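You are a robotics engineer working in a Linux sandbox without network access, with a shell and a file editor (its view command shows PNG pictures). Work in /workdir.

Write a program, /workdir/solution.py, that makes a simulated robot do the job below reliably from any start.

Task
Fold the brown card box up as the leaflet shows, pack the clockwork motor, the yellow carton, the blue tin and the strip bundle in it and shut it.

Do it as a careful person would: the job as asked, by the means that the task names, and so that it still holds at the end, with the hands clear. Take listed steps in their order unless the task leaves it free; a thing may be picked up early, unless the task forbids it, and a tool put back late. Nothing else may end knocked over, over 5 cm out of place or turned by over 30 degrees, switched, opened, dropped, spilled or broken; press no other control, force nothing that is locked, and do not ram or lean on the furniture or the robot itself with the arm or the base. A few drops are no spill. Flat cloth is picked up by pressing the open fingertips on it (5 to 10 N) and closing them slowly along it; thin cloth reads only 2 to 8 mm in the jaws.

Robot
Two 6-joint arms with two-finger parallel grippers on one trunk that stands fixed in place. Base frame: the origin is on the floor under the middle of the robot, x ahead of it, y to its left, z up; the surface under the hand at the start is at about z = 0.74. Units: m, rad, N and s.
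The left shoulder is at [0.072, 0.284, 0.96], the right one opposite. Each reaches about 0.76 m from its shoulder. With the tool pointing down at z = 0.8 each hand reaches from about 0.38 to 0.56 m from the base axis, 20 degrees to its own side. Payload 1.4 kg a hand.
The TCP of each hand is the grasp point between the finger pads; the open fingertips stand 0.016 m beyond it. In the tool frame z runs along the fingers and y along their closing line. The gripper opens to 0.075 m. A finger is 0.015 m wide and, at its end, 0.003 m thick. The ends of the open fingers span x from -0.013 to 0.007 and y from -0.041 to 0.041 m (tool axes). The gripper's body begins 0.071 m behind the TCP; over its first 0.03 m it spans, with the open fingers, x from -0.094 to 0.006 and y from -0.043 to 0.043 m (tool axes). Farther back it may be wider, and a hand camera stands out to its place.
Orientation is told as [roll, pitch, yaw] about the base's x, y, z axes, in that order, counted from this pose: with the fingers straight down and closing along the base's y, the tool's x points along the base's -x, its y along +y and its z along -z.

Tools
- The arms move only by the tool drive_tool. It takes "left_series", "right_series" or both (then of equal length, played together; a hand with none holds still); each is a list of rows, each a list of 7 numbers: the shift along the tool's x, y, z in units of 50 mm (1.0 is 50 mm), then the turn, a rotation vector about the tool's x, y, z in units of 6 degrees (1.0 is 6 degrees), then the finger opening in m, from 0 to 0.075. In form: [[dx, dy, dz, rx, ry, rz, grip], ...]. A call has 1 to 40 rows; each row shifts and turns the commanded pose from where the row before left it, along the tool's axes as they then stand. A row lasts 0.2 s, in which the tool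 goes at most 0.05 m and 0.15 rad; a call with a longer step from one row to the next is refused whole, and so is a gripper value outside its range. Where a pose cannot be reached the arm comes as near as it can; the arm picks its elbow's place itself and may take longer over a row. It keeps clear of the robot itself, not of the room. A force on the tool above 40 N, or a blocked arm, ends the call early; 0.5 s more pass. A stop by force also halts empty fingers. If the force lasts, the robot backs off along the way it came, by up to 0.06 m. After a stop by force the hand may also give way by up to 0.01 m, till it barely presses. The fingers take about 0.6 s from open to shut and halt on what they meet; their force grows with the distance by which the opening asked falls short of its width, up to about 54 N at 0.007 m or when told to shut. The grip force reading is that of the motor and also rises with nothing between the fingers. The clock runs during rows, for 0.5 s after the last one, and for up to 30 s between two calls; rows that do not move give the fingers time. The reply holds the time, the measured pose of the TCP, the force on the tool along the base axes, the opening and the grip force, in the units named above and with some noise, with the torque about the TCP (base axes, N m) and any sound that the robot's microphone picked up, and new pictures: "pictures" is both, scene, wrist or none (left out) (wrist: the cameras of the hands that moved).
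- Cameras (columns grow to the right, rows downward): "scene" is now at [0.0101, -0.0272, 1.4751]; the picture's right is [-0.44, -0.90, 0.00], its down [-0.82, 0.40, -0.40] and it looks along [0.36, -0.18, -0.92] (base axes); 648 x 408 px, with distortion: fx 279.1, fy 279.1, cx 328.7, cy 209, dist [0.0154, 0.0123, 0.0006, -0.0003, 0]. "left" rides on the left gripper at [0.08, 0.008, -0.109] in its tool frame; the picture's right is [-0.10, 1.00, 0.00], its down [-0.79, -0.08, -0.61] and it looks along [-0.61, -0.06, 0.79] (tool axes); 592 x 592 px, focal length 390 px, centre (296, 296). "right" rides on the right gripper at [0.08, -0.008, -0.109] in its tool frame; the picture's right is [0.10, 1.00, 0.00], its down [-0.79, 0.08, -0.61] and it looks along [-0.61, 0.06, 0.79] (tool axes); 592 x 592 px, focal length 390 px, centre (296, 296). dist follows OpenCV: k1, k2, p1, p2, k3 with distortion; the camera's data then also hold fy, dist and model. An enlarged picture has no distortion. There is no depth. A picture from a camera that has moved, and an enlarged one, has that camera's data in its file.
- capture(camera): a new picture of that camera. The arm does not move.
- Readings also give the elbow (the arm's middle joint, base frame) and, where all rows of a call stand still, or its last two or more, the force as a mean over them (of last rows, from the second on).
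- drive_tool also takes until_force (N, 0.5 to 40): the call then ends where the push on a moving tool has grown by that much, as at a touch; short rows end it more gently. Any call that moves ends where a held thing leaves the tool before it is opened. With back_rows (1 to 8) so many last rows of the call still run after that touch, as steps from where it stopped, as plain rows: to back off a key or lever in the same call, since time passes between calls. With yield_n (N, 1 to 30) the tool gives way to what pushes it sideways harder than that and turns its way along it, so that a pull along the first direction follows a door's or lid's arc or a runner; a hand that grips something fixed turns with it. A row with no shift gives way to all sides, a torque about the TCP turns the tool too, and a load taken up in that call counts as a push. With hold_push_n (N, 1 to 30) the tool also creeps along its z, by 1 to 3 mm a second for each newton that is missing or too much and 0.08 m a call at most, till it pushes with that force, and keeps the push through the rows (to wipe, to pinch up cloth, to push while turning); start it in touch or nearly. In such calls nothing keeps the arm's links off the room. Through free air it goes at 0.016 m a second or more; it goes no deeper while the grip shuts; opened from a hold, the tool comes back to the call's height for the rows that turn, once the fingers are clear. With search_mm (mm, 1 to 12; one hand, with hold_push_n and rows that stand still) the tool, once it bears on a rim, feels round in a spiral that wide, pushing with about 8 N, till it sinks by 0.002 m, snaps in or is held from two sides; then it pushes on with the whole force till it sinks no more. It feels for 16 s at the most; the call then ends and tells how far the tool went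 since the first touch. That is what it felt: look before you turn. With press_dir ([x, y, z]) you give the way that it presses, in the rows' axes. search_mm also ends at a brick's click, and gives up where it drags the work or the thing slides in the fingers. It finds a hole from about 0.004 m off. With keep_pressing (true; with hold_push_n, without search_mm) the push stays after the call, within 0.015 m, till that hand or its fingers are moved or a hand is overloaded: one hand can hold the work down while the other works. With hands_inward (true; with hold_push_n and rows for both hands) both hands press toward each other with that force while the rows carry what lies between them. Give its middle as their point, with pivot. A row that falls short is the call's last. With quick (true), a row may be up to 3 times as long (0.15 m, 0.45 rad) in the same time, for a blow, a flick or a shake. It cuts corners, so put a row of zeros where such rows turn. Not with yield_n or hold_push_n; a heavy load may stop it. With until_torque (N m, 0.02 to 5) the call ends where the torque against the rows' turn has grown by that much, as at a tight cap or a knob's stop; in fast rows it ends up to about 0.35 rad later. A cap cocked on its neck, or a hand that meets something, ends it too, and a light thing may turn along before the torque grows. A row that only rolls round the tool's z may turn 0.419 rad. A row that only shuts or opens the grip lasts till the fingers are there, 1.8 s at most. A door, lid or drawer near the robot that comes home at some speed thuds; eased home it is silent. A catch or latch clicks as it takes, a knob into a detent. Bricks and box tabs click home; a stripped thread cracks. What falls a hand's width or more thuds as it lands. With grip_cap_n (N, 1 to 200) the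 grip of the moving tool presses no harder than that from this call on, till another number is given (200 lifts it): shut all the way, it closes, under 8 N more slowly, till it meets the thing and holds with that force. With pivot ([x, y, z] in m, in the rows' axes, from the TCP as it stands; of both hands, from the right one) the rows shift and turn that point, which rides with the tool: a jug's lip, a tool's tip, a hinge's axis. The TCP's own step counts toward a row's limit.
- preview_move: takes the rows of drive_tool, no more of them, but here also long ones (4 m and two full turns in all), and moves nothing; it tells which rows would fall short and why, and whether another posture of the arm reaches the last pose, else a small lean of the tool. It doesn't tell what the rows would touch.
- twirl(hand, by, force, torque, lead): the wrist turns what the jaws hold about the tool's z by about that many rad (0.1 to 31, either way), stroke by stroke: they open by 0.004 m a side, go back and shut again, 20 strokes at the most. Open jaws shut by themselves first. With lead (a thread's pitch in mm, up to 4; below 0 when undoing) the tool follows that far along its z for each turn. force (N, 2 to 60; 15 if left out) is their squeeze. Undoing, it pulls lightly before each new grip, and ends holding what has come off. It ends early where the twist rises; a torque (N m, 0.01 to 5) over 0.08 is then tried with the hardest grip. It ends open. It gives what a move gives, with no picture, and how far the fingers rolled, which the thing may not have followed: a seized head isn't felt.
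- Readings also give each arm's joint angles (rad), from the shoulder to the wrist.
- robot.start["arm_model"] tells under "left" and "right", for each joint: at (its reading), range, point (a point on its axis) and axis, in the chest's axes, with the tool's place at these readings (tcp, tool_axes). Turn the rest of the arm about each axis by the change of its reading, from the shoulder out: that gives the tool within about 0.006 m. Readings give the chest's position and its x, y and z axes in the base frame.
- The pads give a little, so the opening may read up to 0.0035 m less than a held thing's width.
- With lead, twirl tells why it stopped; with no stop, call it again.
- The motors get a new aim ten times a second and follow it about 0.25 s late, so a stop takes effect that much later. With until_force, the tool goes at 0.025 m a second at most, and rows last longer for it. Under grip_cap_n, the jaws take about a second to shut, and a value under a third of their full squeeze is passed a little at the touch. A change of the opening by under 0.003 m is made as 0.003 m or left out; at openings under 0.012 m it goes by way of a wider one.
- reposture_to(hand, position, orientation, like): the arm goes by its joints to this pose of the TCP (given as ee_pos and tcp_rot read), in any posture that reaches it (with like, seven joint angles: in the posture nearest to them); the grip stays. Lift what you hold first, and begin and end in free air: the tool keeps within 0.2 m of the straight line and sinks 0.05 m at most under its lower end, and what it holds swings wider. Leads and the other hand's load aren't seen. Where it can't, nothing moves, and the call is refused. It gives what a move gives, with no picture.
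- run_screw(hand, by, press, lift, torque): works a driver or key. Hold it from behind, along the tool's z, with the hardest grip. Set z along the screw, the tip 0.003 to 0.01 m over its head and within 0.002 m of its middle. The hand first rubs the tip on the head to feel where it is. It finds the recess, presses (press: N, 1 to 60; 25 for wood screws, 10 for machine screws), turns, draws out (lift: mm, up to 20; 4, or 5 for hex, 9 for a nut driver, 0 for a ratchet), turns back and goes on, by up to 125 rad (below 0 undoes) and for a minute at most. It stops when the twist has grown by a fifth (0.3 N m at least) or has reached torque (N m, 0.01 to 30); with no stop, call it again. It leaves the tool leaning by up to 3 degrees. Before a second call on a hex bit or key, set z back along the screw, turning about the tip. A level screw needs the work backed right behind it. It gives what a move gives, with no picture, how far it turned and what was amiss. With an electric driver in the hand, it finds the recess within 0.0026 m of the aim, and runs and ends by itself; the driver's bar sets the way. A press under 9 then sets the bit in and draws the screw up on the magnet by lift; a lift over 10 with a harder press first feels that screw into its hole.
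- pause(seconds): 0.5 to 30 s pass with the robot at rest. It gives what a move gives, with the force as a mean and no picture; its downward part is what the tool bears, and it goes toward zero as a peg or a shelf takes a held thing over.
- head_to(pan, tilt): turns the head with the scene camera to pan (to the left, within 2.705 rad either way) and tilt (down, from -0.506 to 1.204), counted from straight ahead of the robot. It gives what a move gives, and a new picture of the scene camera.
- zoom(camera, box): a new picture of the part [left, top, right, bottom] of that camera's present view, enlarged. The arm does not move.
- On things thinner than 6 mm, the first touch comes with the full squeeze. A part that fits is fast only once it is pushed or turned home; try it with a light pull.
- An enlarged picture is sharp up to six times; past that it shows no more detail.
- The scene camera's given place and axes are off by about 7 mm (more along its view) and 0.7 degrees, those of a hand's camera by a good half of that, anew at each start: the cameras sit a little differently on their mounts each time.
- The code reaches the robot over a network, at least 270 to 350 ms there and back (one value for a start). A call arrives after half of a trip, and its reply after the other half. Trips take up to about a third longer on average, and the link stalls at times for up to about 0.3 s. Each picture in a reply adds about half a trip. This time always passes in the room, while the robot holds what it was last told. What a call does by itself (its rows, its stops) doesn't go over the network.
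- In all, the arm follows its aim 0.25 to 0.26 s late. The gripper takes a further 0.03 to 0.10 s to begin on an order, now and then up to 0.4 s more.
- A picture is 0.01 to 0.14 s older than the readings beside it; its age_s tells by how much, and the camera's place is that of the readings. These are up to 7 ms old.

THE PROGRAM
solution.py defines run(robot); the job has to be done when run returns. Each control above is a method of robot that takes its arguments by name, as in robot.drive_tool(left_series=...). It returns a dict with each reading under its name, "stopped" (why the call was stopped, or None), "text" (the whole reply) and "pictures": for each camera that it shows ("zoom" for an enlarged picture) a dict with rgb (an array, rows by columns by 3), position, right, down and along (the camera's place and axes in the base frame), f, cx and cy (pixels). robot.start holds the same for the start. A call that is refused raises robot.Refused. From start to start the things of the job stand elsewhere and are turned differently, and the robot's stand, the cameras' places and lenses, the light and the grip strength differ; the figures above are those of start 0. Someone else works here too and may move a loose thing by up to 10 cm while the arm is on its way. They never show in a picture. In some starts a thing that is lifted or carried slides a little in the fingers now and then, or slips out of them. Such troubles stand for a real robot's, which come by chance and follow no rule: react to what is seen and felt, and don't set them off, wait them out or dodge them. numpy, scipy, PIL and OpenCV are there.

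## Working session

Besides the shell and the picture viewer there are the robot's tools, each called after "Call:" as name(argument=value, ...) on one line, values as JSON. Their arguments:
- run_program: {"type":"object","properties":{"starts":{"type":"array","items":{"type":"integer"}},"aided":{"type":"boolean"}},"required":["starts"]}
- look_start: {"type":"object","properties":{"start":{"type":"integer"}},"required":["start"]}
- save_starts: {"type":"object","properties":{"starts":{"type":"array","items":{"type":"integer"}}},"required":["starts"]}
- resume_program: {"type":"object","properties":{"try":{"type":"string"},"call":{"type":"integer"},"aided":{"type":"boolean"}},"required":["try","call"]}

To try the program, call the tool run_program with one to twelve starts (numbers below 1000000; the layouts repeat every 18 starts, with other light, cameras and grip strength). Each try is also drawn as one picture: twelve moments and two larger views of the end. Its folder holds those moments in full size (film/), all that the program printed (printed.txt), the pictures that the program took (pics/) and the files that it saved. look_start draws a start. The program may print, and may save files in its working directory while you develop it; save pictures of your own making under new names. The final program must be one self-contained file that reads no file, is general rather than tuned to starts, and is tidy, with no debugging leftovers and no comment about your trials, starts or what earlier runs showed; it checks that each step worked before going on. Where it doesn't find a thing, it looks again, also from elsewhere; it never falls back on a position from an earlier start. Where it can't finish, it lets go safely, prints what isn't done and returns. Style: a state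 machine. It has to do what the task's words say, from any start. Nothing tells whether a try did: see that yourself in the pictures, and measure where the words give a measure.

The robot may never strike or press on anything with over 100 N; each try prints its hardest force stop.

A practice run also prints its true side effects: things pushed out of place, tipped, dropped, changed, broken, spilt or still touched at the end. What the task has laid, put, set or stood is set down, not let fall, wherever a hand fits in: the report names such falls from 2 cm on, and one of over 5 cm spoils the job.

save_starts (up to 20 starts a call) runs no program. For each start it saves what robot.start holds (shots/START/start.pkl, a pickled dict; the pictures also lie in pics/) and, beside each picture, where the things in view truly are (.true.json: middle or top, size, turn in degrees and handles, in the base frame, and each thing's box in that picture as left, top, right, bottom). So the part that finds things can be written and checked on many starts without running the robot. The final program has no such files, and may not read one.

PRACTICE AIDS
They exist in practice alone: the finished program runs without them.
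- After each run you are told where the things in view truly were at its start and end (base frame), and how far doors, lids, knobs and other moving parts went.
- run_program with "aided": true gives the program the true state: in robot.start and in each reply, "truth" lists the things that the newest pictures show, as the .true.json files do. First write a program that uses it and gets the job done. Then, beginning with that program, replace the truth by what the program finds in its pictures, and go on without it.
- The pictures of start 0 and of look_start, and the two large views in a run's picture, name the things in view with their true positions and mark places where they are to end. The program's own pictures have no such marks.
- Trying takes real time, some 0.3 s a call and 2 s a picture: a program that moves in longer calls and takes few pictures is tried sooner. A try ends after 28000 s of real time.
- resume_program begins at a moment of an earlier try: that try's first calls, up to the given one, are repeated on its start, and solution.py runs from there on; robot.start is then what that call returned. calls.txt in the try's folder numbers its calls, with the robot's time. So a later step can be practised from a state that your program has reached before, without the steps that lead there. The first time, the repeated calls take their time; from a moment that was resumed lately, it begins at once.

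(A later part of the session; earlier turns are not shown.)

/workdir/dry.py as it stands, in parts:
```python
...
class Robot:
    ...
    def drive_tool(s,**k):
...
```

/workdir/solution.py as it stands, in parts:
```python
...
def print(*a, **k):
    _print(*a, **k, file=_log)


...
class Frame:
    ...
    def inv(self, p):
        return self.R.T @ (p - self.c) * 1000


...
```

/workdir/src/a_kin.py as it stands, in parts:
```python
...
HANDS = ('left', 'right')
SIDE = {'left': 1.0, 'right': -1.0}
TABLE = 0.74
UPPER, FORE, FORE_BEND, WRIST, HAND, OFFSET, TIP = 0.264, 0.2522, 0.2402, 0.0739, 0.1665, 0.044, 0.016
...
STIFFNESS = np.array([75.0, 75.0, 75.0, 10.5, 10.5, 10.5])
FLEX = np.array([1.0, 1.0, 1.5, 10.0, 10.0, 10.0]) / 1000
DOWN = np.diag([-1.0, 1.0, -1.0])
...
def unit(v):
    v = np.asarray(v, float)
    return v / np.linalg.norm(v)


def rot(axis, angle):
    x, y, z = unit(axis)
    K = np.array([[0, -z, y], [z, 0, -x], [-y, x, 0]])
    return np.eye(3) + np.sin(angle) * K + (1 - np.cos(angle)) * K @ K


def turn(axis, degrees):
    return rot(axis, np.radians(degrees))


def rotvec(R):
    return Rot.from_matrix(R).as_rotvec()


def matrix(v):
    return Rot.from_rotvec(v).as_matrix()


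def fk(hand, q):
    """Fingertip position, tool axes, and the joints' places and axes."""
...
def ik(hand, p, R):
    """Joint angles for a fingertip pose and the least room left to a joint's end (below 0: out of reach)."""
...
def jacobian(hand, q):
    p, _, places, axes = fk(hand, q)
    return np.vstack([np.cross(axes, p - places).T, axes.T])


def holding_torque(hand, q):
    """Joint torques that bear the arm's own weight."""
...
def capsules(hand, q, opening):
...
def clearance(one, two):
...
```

```bash
cd /workdir && cat > src/b_box.py <<'E'
# ---------------------------------------------------------------- box model
# Box axes (mm): origin on the table under the middle of the base, y toward the lid, z up.

CARD = 3.0


def mirrored(points):
    return points + [(-x, y) for x, y in points[::-1]]


def make_panels():
    """Each panel's parent, a point on its crease, the crease's axis and its outline on the flat blank."""
    panels = {
        'base': (None, (0, 0), (1, 0), mirrored([(91.5, -81.5), (91.5, 81.5)])),
        'front': ('base', (0, -81.5), (-1, 0), mirrored([(93, -136.7), (93, -81.5)])),
        'top': ('front', (0, -136.7), (-1, 0), mirrored([(89.4, -143.3), (89.4, -136.7)])),
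        'inner': ('top', (0, -143.3), (-1, 0), mirrored([(33, -197), (35, -200), (66, -200), (68, -197), (87.2, -197), (89.3, -143.3)])),
        'back': ('base', (0, 81.5), (1, 0), mirrored([(92.8, 81.5), (92.8, 136.7)])),
        'lid': ('back', (0, 136.7), (1, 0), mirrored([(88, 136.7), (88, 289.7)])),
        'flap': ('lid', (0, 289.7), (1, 0), mirrored([(83, 289.7), (70.4, 335.8)])),
    }
    side = [(91.5, -78.3), (146.8, -78.3), (146.8, 78.3), (91.5, 78.3)]
    ear = [(94.8, 78.3), (145, 78.3), (145, 118.5), (135.4, 138), (94.8, 138)]
    wing = [(87, 143.3), (97, 145.8), (106, 151.5), (113.7, 160.4), (123, 173.8), (134, 194.2), (134, 263.8), (87, 283.3)]
    for s, name in ((1, 'near'), (-1, 'far')):
        panels[name] = ('base', (s * 91.5, 0), (0, -s), [(s * x, y) for x, y in side[::s]])
        panels[name + ' back ear'] = (name, (0, 78.3), (1, 0), [(s * x, y) for x, y in ear[::s]])
        panels[name + ' front ear'] = (name, (0, -78.3), (-1, 0), [(s * x, -y) for x, y in ear[::-s]])
        panels[name + ' wing'] = ('lid', (s * 87, 0), (0, -s), [(s * x, y) for x, y in wing[::s]])
    return panels


PANELS = make_panels()


def inside(polygon, points):
    a = np.asarray(polygon, float)
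    b = np.roll(a, -1, 0)
    x, y = points[:, :1], points[:, 1:2]
    crossing = ((a[:, 1] > y) != (b[:, 1] > y)) & (x < a[:, 0] + (y - a[:, 1]) * (b - a)[:, 0] / ((b - a)[:, 1] + 1e-9))
    return crossing.sum(1) % 2 == 1


def cut_edges(name, step=5.0):
    """Points along a panel's cut edges on the flat blank, with their outward normals."""
    corners = np.array(PANELS[name][3], float)
    points, normals = [], []
    for a, b in zip(corners, np.roll(corners, -1, 0)):
        length = np.linalg.norm(b - a)
        along = (b - a) / length
        for s in np.arange(2.5, length - 2, step):
            points.append(a + s * along)
            normals.append((along[1], -along[0]))
    points, normals = np.reshape(points, (-1, 2)), np.reshape(normals, (-1, 2))
    joined = np.any([inside(panel[3], points + 0.8 * normals) for panel in PANELS.values()], 0)
    return points[~joined], normals[~joined]


EDGES = {name: cut_edges(name) for name in PANELS}


class Box:
    """Where the box stands and how far each crease is folded (degrees)."""

    def __init__(self, x, y, yaw, angles=None):
        self.pose = np.array([x, y, yaw], float)
        self.origin = np.array([x, y, TABLE])
        self.R = turn(Z, yaw)
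        self.angles = dict.fromkeys(PANELS, 0.0) | (angles or {})

    def folded(self, angles):
        return Box(*self.pose, self.angles | angles)

    def at(self, x, y, z):
        return self.origin + self.R @ [x, y, z] / 1000

    def local(self, p):
        return (p - self.origin) @ self.R * 1000

    def frame(self, name):
        """Rotation and shift that take a panel's points from the flat blank (m) to the room."""
        parent, pivot, axis, _ = PANELS[name]
        if parent is None:
            return self.R, self.origin
        R, shift = self.frame(parent)
        fold, pivot = turn([*axis, 0], self.angles[name]), np.array([*pivot, CARD / 2]) / 1000
        return R @ fold, shift + R @ (pivot - fold @ pivot)

    def on(self, name, points):
        R, shift = self.frame(name)
        return np.asarray(points, float) @ R.T / 1000 + shift

    def tool(self, yaw, about_x=0.0, about_y=0.0):
        """Tool axes: fingers down, camera on the box's +x, turned by yaw, then tilted about the box's axes."""
        return self.R @ turn(Y, about_y) @ turn(X, about_x) @ turn(Z, yaw + 180) @ DOWN


E
cat > src/c_see.py <<'E'
# ---------------------------------------------------------------- pictures


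class View:
    """A picture with its camera. The rows of axes are the picture's right, its down and its line of sight."""

    def __init__(self, picture):
        self.rgb = np.asarray(picture['rgb'], np.float32)
        self.position = np.array(picture['position'], float)
        self.axes = matrix(rotvec(np.array([picture[k] for k in ('right', 'down', 'along')], float)))
        self.focal = np.array([picture['f'], picture.get('fy', picture['f'])])
        self.centre = np.array([picture['cx'], picture['cy']], float)
        self.dist = picture.get('dist')
        self.size = np.array(self.rgb.shape[1::-1])

    def moved(self, change):
        view = object.__new__(View)
        view.__dict__.update(self.__dict__, position=self.position + change[:3], axes=self.axes @ matrix(change[3:6]).T)
        return view

    def project(self, points):
        local = (points - self.position) @ self.axes.T
        xy = local[..., :2] / np.maximum(local[..., 2:], 1e-3)
        if self.dist is not None:
            k1, k2, p1, p2, k3 = self.dist
            x, y = xy[..., 0], xy[..., 1]
            r2 = x * x + y * y
            radial = 1 + r2 * (k1 + r2 * (k2 + r2 * k3))
            xy = np.stack([x * radial + 2 * p1 * x * y + p2 * (r2 + 2 * x * x), y * radial + p1 * (r2 + 2 * y * y) + 2 * p2 * x * y], -1)
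        return self.centre + self.focal * xy

    def ray(self, pixel):
        return unit(np.r_[(np.asarray(pixel) - self.centre) / self.focal, 1.0] @ self.axes)

    def shows(self, pixels, margin=3):
        return ((pixels > margin) & (pixels < self.size - margin)).all(-1)

    def sample(self, pixels):
        at = np.clip(pixels - 0.5, -9, 2000).astype(np.float32)
        return cv2.remap(self.rgb, at[..., 0], at[..., 1], cv2.INTER_LINEAR)


def warmth(rgb):
    """Above 0.12 on brown card, near 0 on the robot, below 0 on the table."""
    return (rgb[..., 0] - rgb[..., 2]) / (rgb.sum(-1) + 10)


def is_card(rgb):
    red, green, blue = np.moveaxis(rgb, -1, 0)
    return (warmth(rgb) > 0.1) & (warmth(rgb) < 0.36) & (green > blue + 0.25 * (red - blue)) & (green < red + 3)


def table_grid(cell, x_range=(0.05, 0.85), y_range=(-0.75, 0.7), height=0.0):
    x, y = np.meshgrid(np.arange(*x_range, cell), np.arange(*y_range, cell), indexing='ij')
    return np.stack([x, y, np.full_like(x, TABLE + height)], -1)


def find_blank(view, cell=0.006):
    """The flat blank's place, roughly, by laying its outline over the table seen from above."""
    grid = table_grid(cell, (-0.3, 1.15), (-0.8, 0.8))
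    rgb = view.sample(view.project(grid))
    evidence = is_card(rgb).astype(np.float32) - (warmth(rgb) < -0.04)
    half = int(0.37 / cell)
    best = (0.0, None)
    for yaw in range(0, 360, 3):
        mask = np.zeros((2 * half + 1,) * 2, np.uint8)
        for panel in PANELS.values():
            corners = np.array(panel[3]) @ turn(Z, yaw)[:2, :2].T / 1000 / cell + half
            cv2.fillPoly(mask, [np.round(corners[:, ::-1] * 16).astype(np.int32)], 1, shift=4)
        pattern = 2.0 * mask - cv2.dilate(mask, np.ones((7, 7), np.uint8))
        score = cv2.matchTemplate(evidence, pattern.astype(np.float32), cv2.TM_CCORR) / mask.sum()
        i, j = np.unravel_index(score.argmax(), score.shape)
        if score[i, j] > best[0]:
            best = (score[i, j], Box(*grid[i + half, j + half, :2], yaw))
    return best[1] if best[0] > 0.55 else None


def blank_outline(box):
    points = np.vstack([EDGES[name][0] for name in PANELS])
    normals = np.vstack([EDGES[name][1] for name in PANELS])
    free = ~np.any([inside(panel[3], points + 4 * normals) for panel in PANELS.values()], 0)
    return box.on('base', np.c_[points[free], np.full(free.sum(), CARD)]), np.c_[normals[free], np.zeros(free.sum())] @ box.R.T


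def image_normals(view, points, outward, tangent):
    pixels = view.project(points)
    along = view.project(points + 0.001 * tangent) - pixels
    normals = along[:, ::-1] * [1, -1] / (np.linalg.norm(along, axis=1, keepdims=True) + 1e-9)
    return pixels, normals * np.sign(((view.project(points + 0.001 * outward) - pixels) * normals).sum(1, keepdims=True))


def card_rim(view, pixels, normals, reach):
    """Along each normal, the place where card gives way to table, and whether there is one."""
    steps = np.arange(-reach - 4, reach + 10.1, 0.5)
    rgb = view.sample(pixels[:, None] + normals[:, None] * steps[:, None])
    warm = warmth(rgb)
    fall = -ndimage.gaussian_filter1d(rgb[..., 0] - rgb[..., 2], 1.5, axis=1, order=1)
    fits = (np.roll(warm, 6, 1) > 0.1) & (np.min([np.roll(warm, -k, 1) for k in (6, 10, 14, 19)], 0) < -0.035)
    score = np.where(fits & (np.abs(steps) <= reach), fall, 0)
    rows, k = np.arange(len(pixels)), np.clip(score.argmax(1), 1, len(steps) - 2)
    before, peak, after = fall[rows, k - 1], fall[rows, k], fall[rows, k + 1]
    offset = steps[k] + 0.5 * np.clip((before - after) / (2 * (before - 2 * peak + after) - 1e-9), -1, 1)
    return pixels + normals * offset[:, None], (score[rows, k] > 1.5) & view.shows(pixels)


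def locate_camera(view, box, reaches, spread):
    """Shift and turn of the camera that lay the flat blank's outline on the picture, with their weight matrix."""
    points, outward = blank_outline(box)
    change = np.zeros(6)
    for reach in reaches:
        pixels, normals = image_normals(view.moved(change), points, outward, np.cross(Z, outward))
        rim, found = card_rim(view, pixels, normals, reach)
        if found.sum() < 40:
            return None

        def misfit(x):
            return np.r_[((view.moved(x).project(points[found]) - rim[found]) * normals[found]).sum(1), x / spread]

        fit = least_squares(misfit, change, loss='cauchy', f_scale=max(reach / 5, 0.6), x_scale=0.002, max_nfev=12)
        change = fit.x
    if np.percentile(np.abs(fit.fun), 70) > 0.8:
        return None
    return change, fit.jac[:-6].T @ fit.jac[:-6]


def finger_apexes(view):
    """Pixels of the two open fingertips in a hand camera's picture with card behind them."""
    warm = cv2.GaussianBlur(warmth(view.rgb), (0, 0), 0.8)
    apexes = []
    for left in (150, 360):
        window = warm[205:310, left:left + 90]
        finger, card = np.percentile(window[-30:], 10), np.median(window[:20])
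        mask = cv2.resize(window, None, fx=4, fy=4, interpolation=cv2.INTER_CUBIC) < (finger + card) / 2
        labels, _ = ndimage.label(cv2.morphologyEx(mask.astype(np.uint8), cv2.MORPH_OPEN, np.ones((9, 9), np.uint8)))
        v, u = np.nonzero(labels == np.bincount(labels[-1], minlength=2)[1:].argmax() + 1)
        if card - finger < 0.06 or len(v) < 2000 or v.min() < 8:
            return None
        top = v < v.min() + 16
        apexes.append((left + (u[top].mean() + 0.5) / 4, 205 + (v[top].mean() + 0.5) / 4))
    return np.array(apexes)


E
cat > src/d_arm.py <<'E'
# ---------------------------------------------------------------- arms

OPEN = 0.075
APEX = np.array([0.006, 0.0, -0.002])


class Failed(Exception):
    """A step did not work out."""


class Goal:
    """A true fingertip pose, the opening, and the force with which the hand is to push there."""

    def __init__(self, p, R, grip=0.0, force=(0, 0, 0)):
        self.p, self.R, self.grip, self.force = np.array(p, float), R, grip, np.array(force, float)

    def but(self, shift=(0, 0, 0), **changes):
        return Goal(**(dict(p=self.p + shift, R=self.R, grip=self.grip, force=self.force) | changes))

    def toward(self, other, t):
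        return Goal(self.p + t * (other.p - self.p), matrix(t * rotvec(other.R @ self.R.T)) @ self.R,
                    self.grip + t * (other.grip - self.grip), self.force + t * (other.force - self.force))


class Arm:
    """Turns true poses into commands, and readings into true poses, with the arm's measured faults."""

    def __init__(self, hand, reply):
        self.hand = hand
        self.offset = np.zeros(6)
        self.mount = np.zeros(6)
        self.rebase(reply)

    def reading(self, reply):
        R = Rot.from_euler('xyz', reply[self.hand + '_tcp_rot']).as_matrix() @ DOWN
        return np.array(reply[self.hand + '_ee_pos']) + TIP * R[:, 2], R

    def rebase(self, reply):
        self.command = self.reading(reply)
        self.update(reply)
        self.goal = Goal(self.p, self.R, self.opening)

    def update(self, reply):
        self.q = ik(self.hand, *self.reading(reply))[0]
        self.opening = reply[self.hand + '_opening']
        torque = STIFFNESS * (ik(self.hand, *self.command)[0] - self.q)
        self.sag = FLEX * (holding_torque(self.hand, self.q) + torque)
        self.p, self.R = fk(self.hand, self.q + self.offset - self.sag)[:2]
        self.force = np.linalg.lstsq(jacobian(self.hand, self.q)[:3].T / [[4], [4], [4], [1], [1], [1]], torque / [4, 4, 4, 1, 1, 1], rcond=None)[0]

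    def joints_for(self, goal):
        q = ik(self.hand, goal.p, goal.R)[0]
        torque = jacobian(self.hand, q)[:3].T @ goal.force
        return q - self.offset + FLEX * (holding_torque(self.hand, q) + torque) + torque / STIFFNESS

    def command_for(self, goal):
        return fk(self.hand, self.joints_for(goal))[:2]

    def room(self, goal):
        return min(ik(self.hand, goal.p, goal.R)[1], ik(self.hand, *self.command_for(goal))[1])

    def row(self, goal):
        (p0, R0), (p1, R1) = self.command, self.command_for(goal)
        self.command, self.goal = (p1, R1), goal
        shift = R0.T @ (p1 - TIP * R1[:, 2] - p0 + TIP * R0[:, 2])
        return [*map(float, shift / 0.05), *map(float, rotvec(R0.T @ R1) / np.radians(6)), float(np.clip(goal.grip, 0, OPEN))]

    def camera_change(self, view, q, sag, offset, mount):
        """Shift and turn from where a hand camera is read to be to where it truly is."""
        (p0, R0), (p1, R1) = fk(self.hand, q)[:2], fk(self.hand, q + offset - sag)[:2]
        position = p1 + R1 @ (mount[:3] + matrix(mount[3:]) @ R0.T @ (view.position - p0))
        return np.r_[position - view.position, rotvec(R1 @ matrix(mount[3:]) @ R0.T)]

    def true_view(self, view):
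        return view.moved(self.camera_change(view, self.q, self.sag, self.offset, self.mount))

    def measure_mount(self, view):
        """Finds the camera's place against the open fingertips that it sees."""
        apexes = finger_apexes(view)
        if apexes is None:
            return None
        p, R = fk(self.hand, self.q)[:2]
        rays = np.array([view.ray(apex) @ R for apex in apexes])
        depth = np.linalg.lstsq(np.c_[-rays[0], rays[1]], [0, self.opening + 0.0026, 0], rcond=None)[0]
        error = APEX - (view.position - p) @ R - depth @ rays / 2
        return error if np.abs(error).max() < 0.012 else None


class Rig:
    """Both arms and the cameras."""

    def __init__(self, robot):
        self.robot = robot
        self.reply = robot.start
        self.arms = {hand: Arm(hand, robot.start) for hand in HANDS}
        self.scene = None
        self.scene_change = np.zeros(6)

    def rows_needed(self, hand, a, b, pace, spin):
        (p0, R0), (p1, R1) = self.arms[hand].command_for(a), self.arms[hand].command_for(b)
        return max(np.linalg.norm(p1 - p0) / pace, np.linalg.norm(rotvec(R0.T @ R1)) / spin)

    def plan(self, tracks, pace, spin):
        now = {hand: self.arms[hand].goal for hand in tracks}
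        rows = {hand: [] for hand in tracks}
        for k in range(max(map(len, tracks.values()))):
            then = {hand: track[min(k, len(track) - 1)] or now[hand] for hand, track in tracks.items()}
            count = int(max(self.rows_needed(hand, now[hand], then[hand], pace, spin) for hand in tracks)) + 1
            for hand in tracks:
                rows[hand] += [now[hand].toward(then[hand], (i + 1) / count) for i in range(count)]
            now = then
        return rows

    def move(self, tracks, pace=0.035, spin=0.11, rest=0, **options):
        """Plays each hand's list of goals (None: stay), in step with the other's; pace and spin are per row."""
        rows = self.plan(tracks, pace, spin)
        rows = {hand: goals + goals[-1:] * rest for hand, goals in rows.items()}
        count = max(map(len, rows.values()))
        for first in range(0, count, 40):
            series = {hand + '_series': [self.arms[hand].row(goal) for goal in goals[first:first + 40]] for hand, goals in rows.items()}
            extra = {key: value for key, value in options.items() if key != 'pictures' or first + 40 >= count}
            self.reply = self.robot.drive_tool(**series, **extra)
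            if self.reply['stopped'] or 'out of reach' in self.reply['text']:
                for arm in self.arms.values():
                    arm.rebase(self.reply)
                raise Failed('a move was cut short')
            for arm in self.arms.values():
                arm.update(self.reply)

    def hand_view(self, hand):
        picture = self.reply['pictures'].get(hand) or self.robot.capture(camera=hand)['pictures'][hand]
        return View(picture)

    def aim_head(self, pan, tilt):
        self.scene = View(self.robot.head_to(pan=pan, tilt=tilt)['pictures']['scene'])
        return self.scene

    def close_view(self, points, margin=8):
        """The head camera's enlarged picture round some points."""
        pixels = self.scene.moved(self.scene_change).project(np.asarray(points))
        low, high = np.maximum(pixels.min(0) - margin, 0), np.minimum(pixels.max(0) + margin, self.scene.size)
        return View(self.robot.zoom(camera='scene', box=[int(v) for v in (*low, *high)])['pictures']['zoom']).moved(self.scene_change)


def calibrate(rig, box, shots):
    """Fits the blank's place and the faults of arms and cameras to the places found for the cameras."""
    guess = box.pose

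    def misfit(x):
        centre, spin = box.origin + [x[0], x[1], 0], rot(Z, x[2])
        parts = [x[3:6] / 0.005, x[6:9] / 0.008]
        for i in range(2):
            parts += [x[9 + 9 * i:15 + 9 * i] / [0.01, 0.01, 0.025, 0.03, 0.03, 0.04], x[15 + 9 * i:18 + 9 * i] / 0.005]
        for hand, view, q, sag, found, weight in shots:
            if hand is None:
                change = x[3:9]
            else:
                arm, own = rig.arms[hand], x[9 + 9 * HANDS.index(hand):][:9]
                change = arm.camera_change(view, q, sag, own[:6], np.r_[arm.mount[:3], own[6:]])
            position = box.origin + spin.T @ (view.position + change[:3] - centre)
            parts.append(weight @ np.r_[position - view.position - found[:3], rotvec(spin.T @ matrix(change[3:]) @ matrix(found[3:]).T)])
        return np.concatenate(parts)

    fit = least_squares(misfit, np.zeros(27), loss='soft_l1', f_scale=2.0, x_scale=0.005, max_nfev=20)
    x = fit.x
    rig.scene_change = x[3:9]
    for i, hand in enumerate(HANDS):
        arm = rig.arms[hand]
        arm.offset, arm.mount[3:] = x[9 + 9 * i:15 + 9 * i], x[15 + 9 * i:18 + 9 * i]
        arm.goal = Goal(*fk(hand, ik(hand, *arm.command)[0] + arm.offset - arm.sag)[:2], arm.goal.grip)
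        arm.update(rig.reply)
    log('calibrated', np.abs(fit.fun).max().round(1), np.sqrt((fit.fun ** 2).mean()).round(2), (x[:9] * 1000).round(1), [(np.degrees(a.offset).round(1), (a.mount * 1000).round(1)) for a in rig.arms.values()])
    return Box(guess[0] + x[0], guess[1] + x[1], guess[2] + np.degrees(x[2]))


def shot(rig, hand, view, box):
    """One picture's evidence for calibrate, or None if the blank's outline is not found in it."""
    if hand is None:
        found, play = locate_camera(view, box, (20, 8, 4, 3), np.repeat([0.01, 0.015], 3)), 1e-8 * np.eye(6)
        q = sag = None
    else:
        found = locate_camera(view, box, (45, 25, 12, 6, 3, 3), np.repeat([0.012, 0.06], 3))
        q, sag = rig.arms[hand].q, rig.arms[hand].sag
        _, _, places, axes = fk(hand, q)
        lever = np.vstack([np.cross(axes, view.position - places).T, axes.T])
        play = lever @ lever.T * 0.0025 ** 2 + 1e-7 * np.eye(6)
    if found is None:
        return None
    spread = np.linalg.inv(found[1] + np.eye(6)) + play
    return hand, view, q, sag, found[0], np.linalg.cholesky(np.linalg.inv(spread)).T


E
cat > src/dev2.py <<'E'
import pickle, time
_log = open('log.txt', 'w', buffering=1)
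np.set_printoptions(precision=1, suppress=True, linewidth=200)
def log(*a): print(*a, file=_log)
NAMES = {'left side': 'far', 'right side': 'near', 'left front ear': 'far front ear', 'right front ear': 'near front ear', 'front wall': 'front', 'wall top': 'top', 'inner wall': 'inner',
         'left back ear': 'far back ear', 'right back ear': 'near back ear', 'back wall': 'back', 'lid': 'lid', 'left lid wing': 'far wing', 'right lid wing': 'near wing', 'lid flap': 'flap'}
SHORT = {'far': 'FS', 'near': 'NS', 'far front ear': 'FFE', 'near front ear': 'NFE', 'front': 'FW', 'top': 'WT', 'inner': 'IW', 'far back ear': 'FBE', 'near back ear': 'NBE', 'back': 'BW', 'lid': 'LID', 'far wing': 'FWG', 'near wing': 'NWG', 'flap': 'FL'}
def true_box(r):
    T = {t['name']: t for t in r.get('truth', [])}
    if 'brown card box' not in T: return None
    b = T['brown card box']; yaw = b['yaw'] % 360
    ang = {v: T['brown card box ' + k]['now'] for k, v in NAMES.items() if 'brown card box ' + k in T}
    P = [(np.array(PANELS[v][1]), np.array(T['brown card box ' + k]['pivot'][:2]) * 1000) for k, v in NAMES.items() if 'brown card box ' + k in T and PANELS[v][0] == 'base']
    B = Box(*b['centre'][:2], yaw, ang); B.tilt = b['tilt']; B.z = b['centre'][2]; B.seen = set(ang); B.T = T
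    if len(P) > 1 and b['tilt'] == 0:
        a = np.array([p[0] for p in P] + [(0, 0)], float); w = np.array([p[1] for p in P] + [np.array(b['centre'][:2]) * 1000])
        a0, w0 = a - a.mean(0), w - w.mean(0)
        y2 = np.degrees(np.arctan2((a0[:, 0] * w0[:, 1] - a0[:, 1] * w0[:, 0]).sum(), (a0 * w0).sum())) % 360
        y2 = np.clip(y2, yaw - .5, yaw + .5); c = (w.mean(0) - turn(Z, y2)[:2, :2] @ a.mean(0)) / 1000
        B.__init__(*c, y2, ang)
    return B
def show(rig, B, hands=HANDS, tag=''):
    f = lambda v: ' '.join('%.0f' % x for x in v)
    r = rig.reply; out = ['%.0f%s' % (r['t'], tag and ' ' + tag)]
    for h in hands:
        a = rig.arms[h]
        out.append('%s[%s]e[%s]F[%s]%s' % (h[0], f(B.local(a.p)), f((a.p - a.goal.p) @ B.R * 1000), f(a.force @ B.R), 'o%.1f' % (a.opening * 1000) if a.opening > 0.0005 else ''))
    T = true_box(r)
    if T: out += ['| %s %.0f%s' % (f(B.local(T.origin)[:2]), (T.pose[2] - B.pose[2] + 180) % 360 - 180, '/%.0f' % T.tilt if T.tilt else '')] + ['%s%.0f' % (SHORT[k], T.angles[k]) for k in SHORT if abs(T.angles[k]) > 1.5]
    log(*out)
    for line in r['text'].split('\n'):
        if line.strip() and not any(line.startswith(k) for k in ['t:', 'left_', 'right_', 'chest', 'head pan', 'left joints allow', 'right joints allow', 'stops so far']): log('   #', line[:150])
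_plan = Rig.plan
def _checked(self, tracks, pace, spin):
    rows = _plan(self, tracks, pace, spin)
    for h, G in rows.items():
        m = [self.arms[h].room(g) for g in G]; k = int(np.argmin(m))
        if m[k] < 0.01: log('   !! ik', h, k, len(G), np.array2string(self.arms[h].joints_for(G[k]), precision=2), round(m[k], 2))
    n = len(G); at = lambda h, k: rows[h][k] if h in rows else self.arms[h].goal
    gs = [clearance(*[capsules(h, self.arms[h].joints_for(at(h, k)), at(h, k).grip) for h in HANDS]) for k in range(n)]
    if min(gs) < 0.005: log('   !! gap', int(np.argmin(gs)), n, round(min(gs), 3))
    return rows
Rig.plan = _checked
E
cat > src/e_start.py <<'E'
def tool(yaw=0.0, about_x=0.0, about_y=0.0):
    return turn(Y, about_y) @ turn(X, about_x) @ turn(Z, yaw) @ DOWN


def parked(hand):
    return Goal([0.24, SIDE[hand] * 0.5, 0.94], tool(SIDE[hand] * 30), OPEN)


def looking_at(hand, target, R, distance, off_axis=20.0):
    """The hand's goal from which its camera has target this far off the fingers' direction."""
    sight = R @ [-np.sin(np.radians(off_axis)), 0, np.cos(np.radians(off_axis))]
    return Goal(target - distance * sight - R @ [0.08, 0, -0.125], R, OPEN)


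def survey(rig):
    rig.move({hand: [rig.arms[hand].goal.but(shift=(0, 0, 0.01)), parked(hand)] for hand in HANDS})
    box = find_blank(rig.aim_head(-0.1, 1.1))
    if box is None:
        raise Failed('the blank is not in view')
    outline = blank_outline(box)[0]
    first = shot(rig, None, rig.close_view(outline), box)
    box = calibrate(rig, box, [first])
    rig.scene_change = np.zeros(6)
    shots = [shot(rig, None, rig.close_view(outline), box)]
    for hand in HANDS:
        s, arm = SIDE[hand], rig.arms[hand]
        mounts = []
        for yaw, lean, pitch, along, distance, off_axis in ((70, 0, -10, 40, 0.25, 30), (90, 30, 0, 110, 0.3, 20), (45, 20, -20, 100, 0.33, 20), (0, 25, -10, 90, 0.3, 20), (10, -5, -20, 120, 0.3, 20)):
            target = box.at(0, 70 - s * along, 0)
            R = tool(-s * yaw, -s * lean, pitch)
            goal = looking_at(hand, target, R, distance, off_axis)
            rig.move({hand: [goal]}, pictures='wrist')
            view = rig.hand_view(hand)
            mounts.append(arm.measure_mount(view))
            shots.append(shot(rig, hand, view, box))
        log(hand, [None if m is None else (m * 1000).round(1) for m in mounts], [x is not None for x in shots])
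        arm.mount[:3] = np.median([m for m in mounts if m is not None], 0)
        rig.move({hand: [parked(hand)]})
    return calibrate(rig, box, [x for x in shots if x is not None])


E
cat > e1.py <<'E'
def run(robot):
    rig = Rig(robot)
    B = survey(rig)
    T = true_box(robot.start)
    log('box err', (B.pose - T.pose) * [1000, 1000, 1])
    for h in HANDS:
        s = SIDE[h]
        for yaw, rx, x, y in ((0, 0, 0, 40), (90, 30, 0, -20), (90, 30, -100, 0), (90, 0, 100, 20), (20, 35, 0, 0)):
            R = B.tool(-s * yaw, s * rx)
            g = Goal(B.at(x, -s * y, 20), R)
            rig.move({h: [g.but(shift=(0, 0, 0.02)), g]})
            rig.move({h: [g.but(p=B.at(x, -s * y, 3), force=(0, 0, -3))]}, pace=0.008, rest=1)
            a = rig.arms[h]
            low = min((a.p + a.R @ np.array([u, v, 0]) / 1000)[2] for u in (7, -6) for v in (-3, 3))
            log('   low %.1f' % ((low - TABLE) * 1000)); show(rig, B, [h])
            rig.move({h: [g.but(shift=(0, 0, 0.02))]})
        rig.move({h: [parked(h)]})
E
cat > mk2.sh <<'E'
#!/bin/bash
cd /workdir; cat src/a_kin.py src/b_box.py src/c_see.py src/d_arm.py src/dev2.py src/e_*.py "$@" > solution.py; python3 -m py_compile solution.py
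E
chmod +x mk2.sh; ./mk2.sh e1.py
cat > t.py <<'E'
import os,json; os.chdir('/tmp')
exec(open('/workdir/solution.py').read())
for s in range(18):
    st=pickle.load(open(f'/workdir/shots/{s}/start.pkl','rb')); st['truth']=json.load(open(f'/workdir/shots/{s}/pics/000_scene.true.json'))['things']
    t0=time.time(); b=find_blank(View(st['pictures']['scene'])); T=true_box(st)
    out=[]
    for hand in HANDS:
        s_=SIDE[hand]
        for yaw, lean, pitch, along, distance, off_axis in ((70, 0, -10, 40, 0.25, 30), (90, 30, 0, 110, 0.3, 20), (45, 20, -20, 100, 0.33, 20), (0, 25, -10, 90, 0.3, 20), (10, -5, -20, 120, 0.3, 20)):
            g=looking_at(hand,T.at(0,70-s_*along,0),tool(-s_*yaw,-s_*lean,pitch),distance,off_axis); out.append('%.1f/%.2f'%(ik(hand,g.p,g.R)[1],(g.p+g.R@[.09,0,-.14])[0]))
    print(s,T.pose*[1000,1000,1],None if b is None else (b.pose-T.pose)*[1000,1000,1],'%.1fs'%(time.time()-t0),*out)
E
python3 t.py
```

```text
0 [ 297.1 -152.3  205.5] [ -3.1 -11.7   1.5] 0.2s 0.2/0.22 1.0/0.28 1.0/0.11 1.1/0.13 0.3/0.07 0.6/0.26 -0.1/0.37 0.6/0.19 0.5/0.21 0.7/0.17
1 [480.   67.  209.4] [0.  3.  0.6] 0.2s 0.6/0.41 0.5/0.46 1.0/0.29 0.8/0.31 0.7/0.25 0.4/0.45 0.1/0.57 0.9/0.39 0.6/0.40 0.5/0.37
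2 [449.4 -75.  188.1] [0.6 1.  0.9] 0.2s -0.2/0.37 0.7/0.44 1.0/0.27 0.9/0.29 0.4/0.24 0.8/0.38 0.2/0.47 0.8/0.30 0.6/0.31 0.9/0.27
3 [474.1 -92.3 155.1] [-0.1 -5.7  0.9] 0.2s -0.3/0.38 0.6/0.49 1.0/0.31 0.8/0.32 0.2/0.29 0.9/0.34 0.1/0.40 0.8/0.23 0.6/0.25 0.8/0.19
4 [484.3  87.6 160.4] [  1.7 -11.6  -1.4] 0.2s 0.7/0.39 0.4/0.50 0.9/0.32 0.7/0.33 0.7/0.30 0.7/0.36 0.6/0.42 0.8/0.25 0.9/0.27 0.7/0.21
5 [406.  -16.3 189.9] [ 2.   2.3 -0.9] 0.2s 0.6/0.33 0.8/0.40 0.9/0.22 1.0/0.24 0.6/0.19 0.8/0.34 0.4/0.44 0.8/0.26 0.7/0.28 0.8/0.23
6 [ 348.6 -141.4  211.3] [-0.6  1.4  1.7] 0.2s -0.2/0.28 1.0/0.33 1.0/0.16 1.0/0.18 0.3/0.12 0.9/0.32 0.1/0.44 0.7/0.26 0.5/0.27 0.9/0.24
7 [472.6  -9.5 192.5] [ 1.4 13.5 -0.5] 0.2s 0.4/0.39 0.6/0.46 1.0/0.29 0.8/0.31 0.6/0.26 0.7/0.41 0.3/0.51 0.9/0.33 0.6/0.35 0.8/0.31
8 [349.6 -35.  188.1] [ 4.4 -3.   0.9] 0.2s 0.6/0.27 0.9/0.34 0.8/0.17 0.9/0.19 0.6/0.14 0.9/0.28 0.3/0.38 0.6/0.20 0.7/0.21 0.8/0.17
9 [414.1 -32.3 142.1] [-12.1   6.3   1.9] 0.2s 0.6/0.31 0.7/0.44 1.0/0.26 0.9/0.27 0.5/0.24 0.9/0.26 0.4/0.30 0.5/0.13 0.7/0.16 0.7/0.09
10 [377.9 -38.  150.5] [ 6.1  6.  -0.5] 0.2s 0.6/0.28 0.8/0.40 0.9/0.22 1.0/0.23 0.5/0.20 0.8/0.24 0.3/0.29 0.4/0.12 0.6/0.14 0.6/0.08
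11 [433.1 -60.6 167.1] [10.9 -1.4  0.9] 0.2s 0.4/0.34 0.7/0.44 1.0/0.26 0.9/0.28 0.5/0.24 0.9/0.32 0.2/0.39 0.7/0.22 0.7/0.24 0.8/0.18
12 [423.3 -47.1 191.3] [-9.3 -8.9  0.7] 0.2s 0.4/0.34 0.8/0.42 1.0/0.24 0.9/0.26 0.5/0.21 0.8/0.36 0.3/0.46 0.9/0.28 0.7/0.30 0.9/0.25
13 [294.   20.3 193.5] [ 0.   1.7 -1.5] 0.2s 0.8/0.22 0.7/0.28 0.5/0.11 0.6/0.13 0.6/0.08 0.9/0.23 0.5/0.34 0.5/0.16 0.7/0.17 0.8/0.13
14 [500.9 -91.7 150.9] [-8.9  5.7 -0.9] 0.2s -0.4/0.40 0.4/0.52 0.9/0.34 0.7/0.35 -0.2/0.32 0.9/0.36 0.2/0.41 0.8/0.24 0.6/0.27 0.8/0.20
15 [453.  122.7 174.3] [-3.   7.3 -0.3] 0.2s 0.8/0.36 0.4/0.46 0.9/0.28 0.8/0.30 0.8/0.25 0.6/0.36 0.7/0.44 0.9/0.26 0.9/0.28 0.7/0.23
16 [266.7  -3.  199.1] [-2.7  7.   1.9] 0.2s 0.7/0.19 0.6/0.25 0.5/0.08 0.6/0.10 0.6/0.04 0.8/0.22 0.4/0.33 0.5/0.15 0.7/0.16 0.7/0.12
17 [ 355.4 -109.   187.4] [ 4.6  5.  -1.4] 0.2s 0.3/0.27 0.9/0.35 1.0/0.18 1.0/0.20 0.4/0.14 0.8/0.28 0.0/0.38 0.7/0.20 0.6/0.22 0.7/0.17
```

```bash
cd /workdir && cat > src/e_start.py <<'E'
def tool(yaw=0.0, about_x=0.0, about_y=0.0):
    return turn(Y, about_y) @ turn(X, about_x) @ turn(Z, yaw) @ DOWN


def parked(hand):
    return Goal([0.24, SIDE[hand] * 0.5, 0.94], tool(SIDE[hand] * 30), OPEN)


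def reachable(hand, goal, room=0.15):
    """Whether the arm takes this pose with room to spare and clear of the robot's own plate."""
    q, left = ik(hand, goal.p, goal.R)
    parts = capsules(hand, q, goal.grip)[2:]
    ends, radii = np.vstack([parts[:, :3], parts[:, 3:6]]), np.tile(parts[:, 6], 2)
    return left > room and ((ends[:, 0] - radii > 0.185) | (ends[:, 2] - radii > 0.97)).all()


def looking_at(hand, target, yaw, lean, pitch, distance, off_axis=20.0):
    """A pose near the one given from which the hand's camera has target this far off the fingers' direction."""
    s, angle = SIDE[hand], np.radians(off_axis)
    changes = [(a, b, c) for a in range(-40, 41, 20) for b in range(-10, 21, 10) for c in range(-30, 31, 10)]
    for a, b, c in sorted(changes, key=lambda change: np.linalg.norm(np.multiply(change, (0.5, 1, 1)))):
        R = tool(-s * (yaw + a), -s * (lean + b), pitch + c)
        goal = Goal(target - R @ ([0.08, 0, -0.125] + distance * np.array([-np.sin(angle), 0, np.cos(angle)])), R, OPEN)
        if reachable(hand, goal) and goal.p[2] > TABLE + 0.06:
            return goal
    return None


SURVEY = ((90, 70, 0, -10, 0.23, 32), (110, 90, 30, 0, 0.3, 20), (100, 45, 20, -20, 0.33, 20), (90, 0, 25, -10, 0.3, 20), (120, 10, -5, -20, 0.28, 20))


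def survey(rig):
    rig.move({hand: [rig.arms[hand].goal.but(shift=(0, 0, 0.01)), parked(hand)] for hand in HANDS})
    box = find_blank(rig.aim_head(-0.1, 1.1))
    if box is None:
        raise Failed('the blank is not in view')
    view = rig.close_view(blank_outline(box)[0])
    box = calibrate(rig, box, [shot(rig, None, view, box)])
    shots = [shot(rig, None, view, box)]
    for hand in HANDS:
        s, arm = SIDE[hand], rig.arms[hand]
        mounts = []
        for along, *pose in SURVEY:
            goal = looking_at(hand, box.at(0, 70 - s * along, 0), *pose)
            if goal is not None:
                rig.move({hand: [goal]}, pictures='wrist')
                view = rig.hand_view(hand)
                mounts.append(arm.measure_mount(view))
                shots.append(shot(rig, hand, view, box))
        log(hand, [None if m is None else (m * 1000).round(1) for m in mounts], [x is not None for x in shots])
        arm.mount[:3] = np.median([m for m in mounts if m is not None], 0)
        rig.move({hand: [parked(hand)]})
    return calibrate(rig, box, [x for x in shots if x is not None])


E
./mk2.sh e1.py
```

```text
(no output)
```

Call:
run_program(starts=[5,8], aided=true)

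```text
start 5: the program crashed; ended at 4 s after 1 calls; force stops 0; side effects: none; picture: runs/018_start5/film.png
truly, at the start (base frame, m): brown card box middle [0.406, -0.016, 0.741], turned -170.0 degrees; brown card box inside top [0.406, -0.018, 0.743], turned -170.0 degrees; yellow carton middle [0.293, 0.322, 0.751], turned 83.0 degrees; blue tin middle [0.36, 0.245, 0.751], turned 101.0 degrees; strip bundle middle [0.418, -0.434, 0.748], turned 124.0 degrees; brown card box right back ear middle [0.307, -0.143, 0.741], turned to 0.0 degrees (shut 90.0, open 0.0); brown card box right front ear middle [0.27, 0.069, 0.741], turned to -0.0 degrees (shut 90.0, open 0.0); brown card box right lid wing middle [0.336, -0.248, 0.741], turned to 0.0 degrees (shut 90.0, open 0.0); brown card box right side middle [0.288, -0.037, 0.741], turned to 0.0 degrees (shut 90.0, open 0.0); brown card box back wall middle [0.425, -0.124, 0.741], turned to -0.0 degrees (shut 90.0, open 0.0); brown card box wall top middle [0.382, 0.122, 0.741], turned to -0.0 degrees (shut 90.0, open 0.0); brown card box inner wall middle [0.377, 0.152, 0.741], turned to -0.0 degrees (shut 90.0, open 0.0); brown card box front wall middle [0.387, 0.091, 0.741], turned to -0.0 degrees (shut 90.0, open 0.0); brown card box lid middle [0.442, -0.226, 0.741], turned to 0.0 degrees (shut 90.0, open 0.0); brown card box lid flap middle [0.459, -0.324, 0.741], turned to 0.0 degrees (shut 90.0, open 0.0); brown card box left back ear middle [0.542, -0.102, 0.741], turned to 0.0 degrees (shut 90.0, open 0.0)
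truly, at the end (base frame, m): brown card box middle [0.406, -0.016, 0.741], turned -170.0 degrees; clockwork motor middle [0.646, -0.328, 0.751], turned 173.0 degrees; brown card box inside top [0.406, -0.018, 0.743], turned -170.0 degrees; yellow carton middle [0.293, 0.322, 0.751], turned 83.0 degrees; blue tin middle [0.36, 0.245, 0.751], turned 101.0 degrees; strip bundle middle [0.418, -0.434, 0.748], turned 124.0 degrees; brown card box right lid wing middle [0.336, -0.248, 0.741], turned to 0.0 degrees (shut 90.0, open 0.0); brown card box lid flap middle [0.459, -0.324, 0.741], turned to 0.0 degrees (shut 90.0, open 0.0); brown card box lid middle [0.442, -0.226, 0.741], turned to 0.0 degrees (shut 90.0, open 0.0); brown card box inner wall middle [0.377, 0.152, 0.741], turned to -0.0 degrees (shut 90.0, open 0.0); brown card box right back ear middle [0.307, -0.143, 0.741], turned to 0.0 degrees (shut 90.0, open 0.0); brown card box wall top middle [0.382, 0.122, 0.741], turned to -0.0 degrees (shut 90.0, open 0.0); brown card box right front ear middle [0.27, 0.069, 0.741], turned to -0.0 degrees (shut 90.0, open 0.0)
truly, parts that move: brown card box right back ear turns from 90 (shut) to 0 (open) degrees: 0 at the start, 0 to 0 on the way, 0 at the end; brown card box right front ear turns from 90 (shut) to 0 (open) degrees: -0 at the start, -0 to -0 on the way, -0 at the end; brown card box right lid wing turns from 90 (shut) to 0 (open) degrees: 0 at the start, 0 to 0 on the way, 0 at the end; brown card box right side turns from 90 (shut) to 0 (open) degrees: 0 at the start, 0 to 0 on the way, 0 at the end; brown card box back wall turns from 90 (shut) to 0 (open) degrees: -0 at the start, -0 to -0 on the way, -0 at the end; brown card box wall top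 turns from 90 (shut) to 0 (open) degrees: -0 at the start, -0 to -0 on the way, -0 at the end; brown card box inner wall turns from 90 (shut) to 0 (open) degrees: -0 at the start, -0 to -0 on the way, -0 at the end; brown card box front wall turns from 90 (shut) to 0 (open) degrees: -0 at the start, -0 to -0 on the way, -0 at the end
Traceback (most recent call last):
  File "solution.py", line 668, in run
    B = survey(rig)
  File "solution.py", line 643, in survey
    rig.move({hand: [rig.arms[hand].goal.but(shift=(0, 0, 0.01)), parked(hand)] for hand in HANDS})
    ~~~~~~~~^^^^^^^^^^^^^^^^^^^^^^^^^^^^^^^^^^^^^^^^^^^^^^^^^^^^^^^^^^^^^^^^^^^^^^^^^^^^^^^^^^^^^^^
  File "solution.py", line 501, in move
    raise Failed('a move was cut short')
<run_path>.Failed: a move was cut short

start 8: the program crashed; ended at 4 s after 1 calls; force stops 0; side effects: none; picture: runs/018_start8/film.png
truly, at the start (base frame, m): brown card box middle [0.35, -0.035, 0.741], turned -172.0 degrees; clockwork motor middle [0.425, -0.527, 0.751], turned 76.0 degrees; brown card box inside top [0.35, -0.037, 0.743], turned -172.0 degrees; yellow carton middle [0.348, 0.237, 0.751], turned -16.0 degrees; blue tin middle [0.436, 0.315, 0.751], turned 154.0 degrees; strip bundle middle [0.287, -0.477, 0.748], turned 47.0 degrees; brown card box right front ear middle [0.217, 0.055, 0.741], turned to -0.0 degrees (shut 90.0, open 0.0); brown card box front wall middle [0.335, 0.073, 0.741], turned to -0.0 degrees (shut 90.0, open 0.0); brown card box wall top middle [0.33, 0.104, 0.741], turned to -0.0 degrees (shut 90.0, open 0.0); brown card box inner wall middle [0.326, 0.134, 0.741], turned to -0.0 degrees (shut 90.0, open 0.0); brown card box right side middle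 [0.231, -0.052, 0.741], turned to 0.0 degrees (shut 90.0, open 0.0); brown card box right lid wing middle [0.272, -0.265, 0.741], turned to 0.0 degrees (shut 90.0, open 0.0); brown card box lid middle [0.379, -0.247, 0.741], turned to 0.0 degrees (shut 90.0, open 0.0); brown card box back wall middle [0.364, -0.144, 0.741], turned to -0.0 degrees (shut 90.0, open 0.0); brown card box right back ear middle [0.246, -0.158, 0.741], turned to 0.0 degrees (shut 90.0, open 0.0); brown card box left front ear middle [0.453, 0.088, 0.741], turned to -0.0 degrees (shut 90.0, open 0.0)
truly, at the end (base frame, m): brown card box middle [0.35, -0.035, 0.741], turned -172.0 degrees; clockwork motor middle [0.425, -0.527, 0.751], turned 76.0 degrees; brown card box inside top [0.35, -0.037, 0.743], turned -172.0 degrees; yellow carton middle [0.348, 0.237, 0.751], turned -16.0 degrees; blue tin middle [0.436, 0.315, 0.751], turned 154.0 degrees; strip bundle middle [0.287, -0.477, 0.748], turned 47.0 degrees; brown card box lid flap middle [0.392, -0.345, 0.741], turned to 0.0 degrees (shut 90.0, open 0.0); brown card box right lid wing middle [0.272, -0.265, 0.741], turned to 0.0 degrees (shut 90.0, open 0.0); brown card box lid middle [0.379, -0.247, 0.741], turned to 0.0 degrees (shut 90.0, open 0.0); brown card box inner wall middle [0.326, 0.134, 0.741], turned to -0.0 degrees (shut 90.0, open 0.0); brown card box right back ear middle [0.246, -0.158, 0.741], turned to 0.0 degrees (shut 90.0, open 0.0); brown card box wall top middle [0.33, 0.104, 0.741], turned to -0.0 degrees (shut 90.0, open 0.0); brown card box left lid wing middle [0.486, -0.235, 0.741], turned to 0.0 degrees (shut 90.0, open 0.0); brown card box back wall middle [0.364, -0.144, 0.741], turned to -0.0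 degrees (shut 90.0, open 0.0); brown card box front wall middle [0.335, 0.073, 0.741], turned to -0.0 degrees (shut 90.0, open 0.0); brown card box right front ear middle [0.217, 0.055, 0.741], turned to -0.0 degrees (shut 90.0, open 0.0)
truly, parts that move: brown card box right front ear turns from 90 (shut) to 0 (open) degrees: -0 at the start, -0 to -0 on the way, -0 at the end; brown card box front wall turns from 90 (shut) to 0 (open) degrees: -0 at the start, -0 to -0 on the way, -0 at the end; brown card box wall top turns from 90 (shut) to 0 (open) degrees: -0 at the start, -0 to -0 on the way, -0 at the end; brown card box inner wall turns from 90 (shut) to 0 (open) degrees: -0 at the start, -0 to -0 on the way, -0 at the end; brown card box right side turns from 90 (shut) to 0 (open) degrees: 0 at the start, 0 to 0 on the way, 0 at the end; brown card box right lid wing turns from 90 (shut) to 0 (open) degrees: 0 at the start, 0 to 0 on the way, 0 at the end; brown card box lid turns from 90 (shut) to 0 (open) degrees: 0 at the start, 0 to 0 on the way, 0 at the end; brown card box back wall turns from 90 (shut) to 0 (open) degrees: -0 at the start, -0 to -0 on the way, -0 at the end
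Traceback (most recent call last):
  File "solution.py", line 668, in run
    B = survey(rig)
  File "solution.py", line 643, in survey
    rig.move({hand: [rig.arms[hand].goal.but(shift=(0, 0, 0.01)), parked(hand)] for hand in HANDS})
    ~~~~~~~~^^^^^^^^^^^^^^^^^^^^^^^^^^^^^^^^^^^^^^^^^^^^^^^^^^^^^^^^^^^^^^^^^^^^^^^^^^^^^^^^^^^^^^^
  File "solution.py", line 501, in move
    raise Failed('a move was cut short')
<run_path>.Failed: a move was cut short
```

```bash
cd /workdir && for r in runs/018*; do cat $r/log.txt | sed 's/array//g' | tr '\n' '~' | sed 's/   low \([-0-9.]*\)~/low \1 /g' | tr '~' '\n' | cut -c1-260; done
```

```text
(no output)
```

```bash
cd /workdir && cat runs/018_start5/calls.txt | cut -c1-600; cat runs/018_start5/log.txt runs/018_start8/log.txt; cat runs/018_start5/printed.txt | head -5
```

```text
1 3.6 s drive_tool
Traceback (most recent call last):
```

```bash
cd /workdir && grep -h "#" runs/0{04,05,06,07,08,09,10,11,12,13,14}*/log.txt | cut -c1-200 | sed 's/[0-9.]\+/N/g' | sort | uniq -c | sort -rn | head; python3 - <<'E'
import os; os.chdir('/tmp')
exec(open('/workdir/solution.py').read())
st=pickle.load(open('/workdir/shots/5/start.pkl','rb'))
print(st.keys()); print(st.get('text'))
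class Rb:
    start=st
    def drive_tool(s,**k):
        print(np.array2string(np.array(k['left_series']),precision=2)); raise SystemExit
rig=Rig(Rb()); survey(rig)
E
```

```text
      9    # left hand out of reach, approached as far as the arm can: row N (row N: joint N at its end (N is at the shoulder); short by N m and N rad)
      7    # stops so far: N, the hardest at N N
      4    # left hand out of reach, approached as far as the arm can: row N (row N: the arm can't take that pose from this posture; short by N m and N rad)
      1    # stopped in row N (right hand): the force on the tool changed by as much as was asked; the commanded pose now lies on the row's line, as far along as the tool got
      1    # stopped in row N (right hand): the force on the tool changed by as much as was asked; the commanded pose now lies on the row's line, as far along as t
      1    # stopped in row N (left hand): the force on the tool changed by as much as was asked; the commanded pose now lies on the row's line, as far along as th
      1    # left hand out of reach, approached as far as the arm can: row N (row N: the arm would meet the robot's body; short by N m and N rad)
dict_keys(['stopped', 'text', 't', 'left_ee_pos', 'left_tcp_rot', 'left_ft_force', 'left_wrist_torque', 'left_opening', 'left_grasp_force', 'left_joint angles', 'left_elbow', 'right_ee_pos', 'right_tcp_rot', 'right_ft_force', 'right_wrist_torque', 'right_opening', 'right_grasp_force', 'right_joint angles', 'right_elbow', 'chest position', 'chest axes', 'head pan, tilt', 'pictures', 'arm_model'])
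t: 0.0
left_ee_pos: [0.2528, 0.1051, 1.0111]
left_tcp_rot: [0.004, -0.004, -0.002]
left_ft_force: [0.2, 0.5, 0.5]
left_wrist_torque: [0.03, 0.01, 0.02]
left_opening: 0.075
left_grasp_force: 0.0
left_joint angles: [0.691, 0.138, 0.0, 1.553, 1.45, 1.576, 0.689]
left_elbow: [0.1028, 0.2641, 1.2222]
right_ee_pos: [0.2926, -0.1597, 0.9925]
right_tcp_rot: [0.004, 0.003, 0.0]
right_ft_force: [-0.7, 1.1, -0.1]
right_wrist_torque: [0.04, -0.01, -0.04]
right_opening: 0.075
right_grasp_force: 0.1
right_joint angles: [0.468, 0.148, 0.0, 1.618, 1.379, 1.567, 0.468]
right_elbow: [0.1118, -0.2739, 1.2209]
chest position: [-0.0002, 0.0001, 0.96]
chest axes: [[1.0, -0.0004, 0.0], [0.0004, 1.0, 0.0], [0.0, 0.0, 1.0]]
head pan, tilt: [-0.054, 1.045]
[[ 0.    0.   -0.2  -0.    0.    0.    0.07]
 [ 0.02  0.66  0.11 -0.   -0.   -0.42  0.07]
 [-0.01  0.66  0.11 -0.   -0.   -0.42  0.07]
 [-0.04  0.66  0.11 -0.   -0.01 -0.42  0.07]
 [-0.07  0.66  0.11 -0.   -0.01 -0.42  0.07]
 [-0.1   0.65  0.11 -0.   -0.01 -0.42  0.07]
 [-0.12  0.65  0.11 -0.   -0.01 -0.42  0.07]
 [-0.15  0.64  0.11 -0.   -0.01 -0.42  0.07]
 [-0.18  0.64  0.11 -0.   -0.01 -0.42  0.07]
 [-0.21  0.63  0.11 -0.   -0.01 -0.42  0.07]
 [-0.23  0.62  0.1  -0.   -0.01 -0.42  0.07]
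 [-0.26  0.61  0.1  -0.   -0.01 -0.42  0.07]
 [-0.28  0.59  0.1  -0.   -0.01 -0.42  0.07]]grep: runs/004*/log.txt: No such file or directory
```

```bash
cd /workdir && python3 - <<'E'
s=open('src/d_arm.py').read()
s=s.replace("""                for arm in self.arms.values():
                    arm.rebase(self.reply)
""","""                log('CUT', self.reply['stopped'], [l for l in self.reply['text'].split('\\n') if 'reach' in l])
                for arm in self.arms.values():
                    arm.rebase(self.reply)
""")
open('src/d_arm.py','w').write(s)
s=open('src/e_start.py').read()
s=s.replace("[0.24, SIDE[hand] * 0.5, 0.94], tool(SIDE[hand] * 30)","[0.28, SIDE[hand] * 0.48, 0.92], tool(SIDE[hand] * 20)")
open('src/e_start.py','w').write(s)
E
cat > src/z_dev.py <<'E'

def run(robot):
    import traceback
    try:
        main(robot)
    except Exception:
        log(traceback.format_exc()[-500:])
E
sed -i 's/def run(robot)/def main(robot)/' e1.py; sed -i 's#"\$@" >#"$@" src/z_dev.py >#' mk2.sh; ./mk2.sh e1.py
```

```text
(no output)
```

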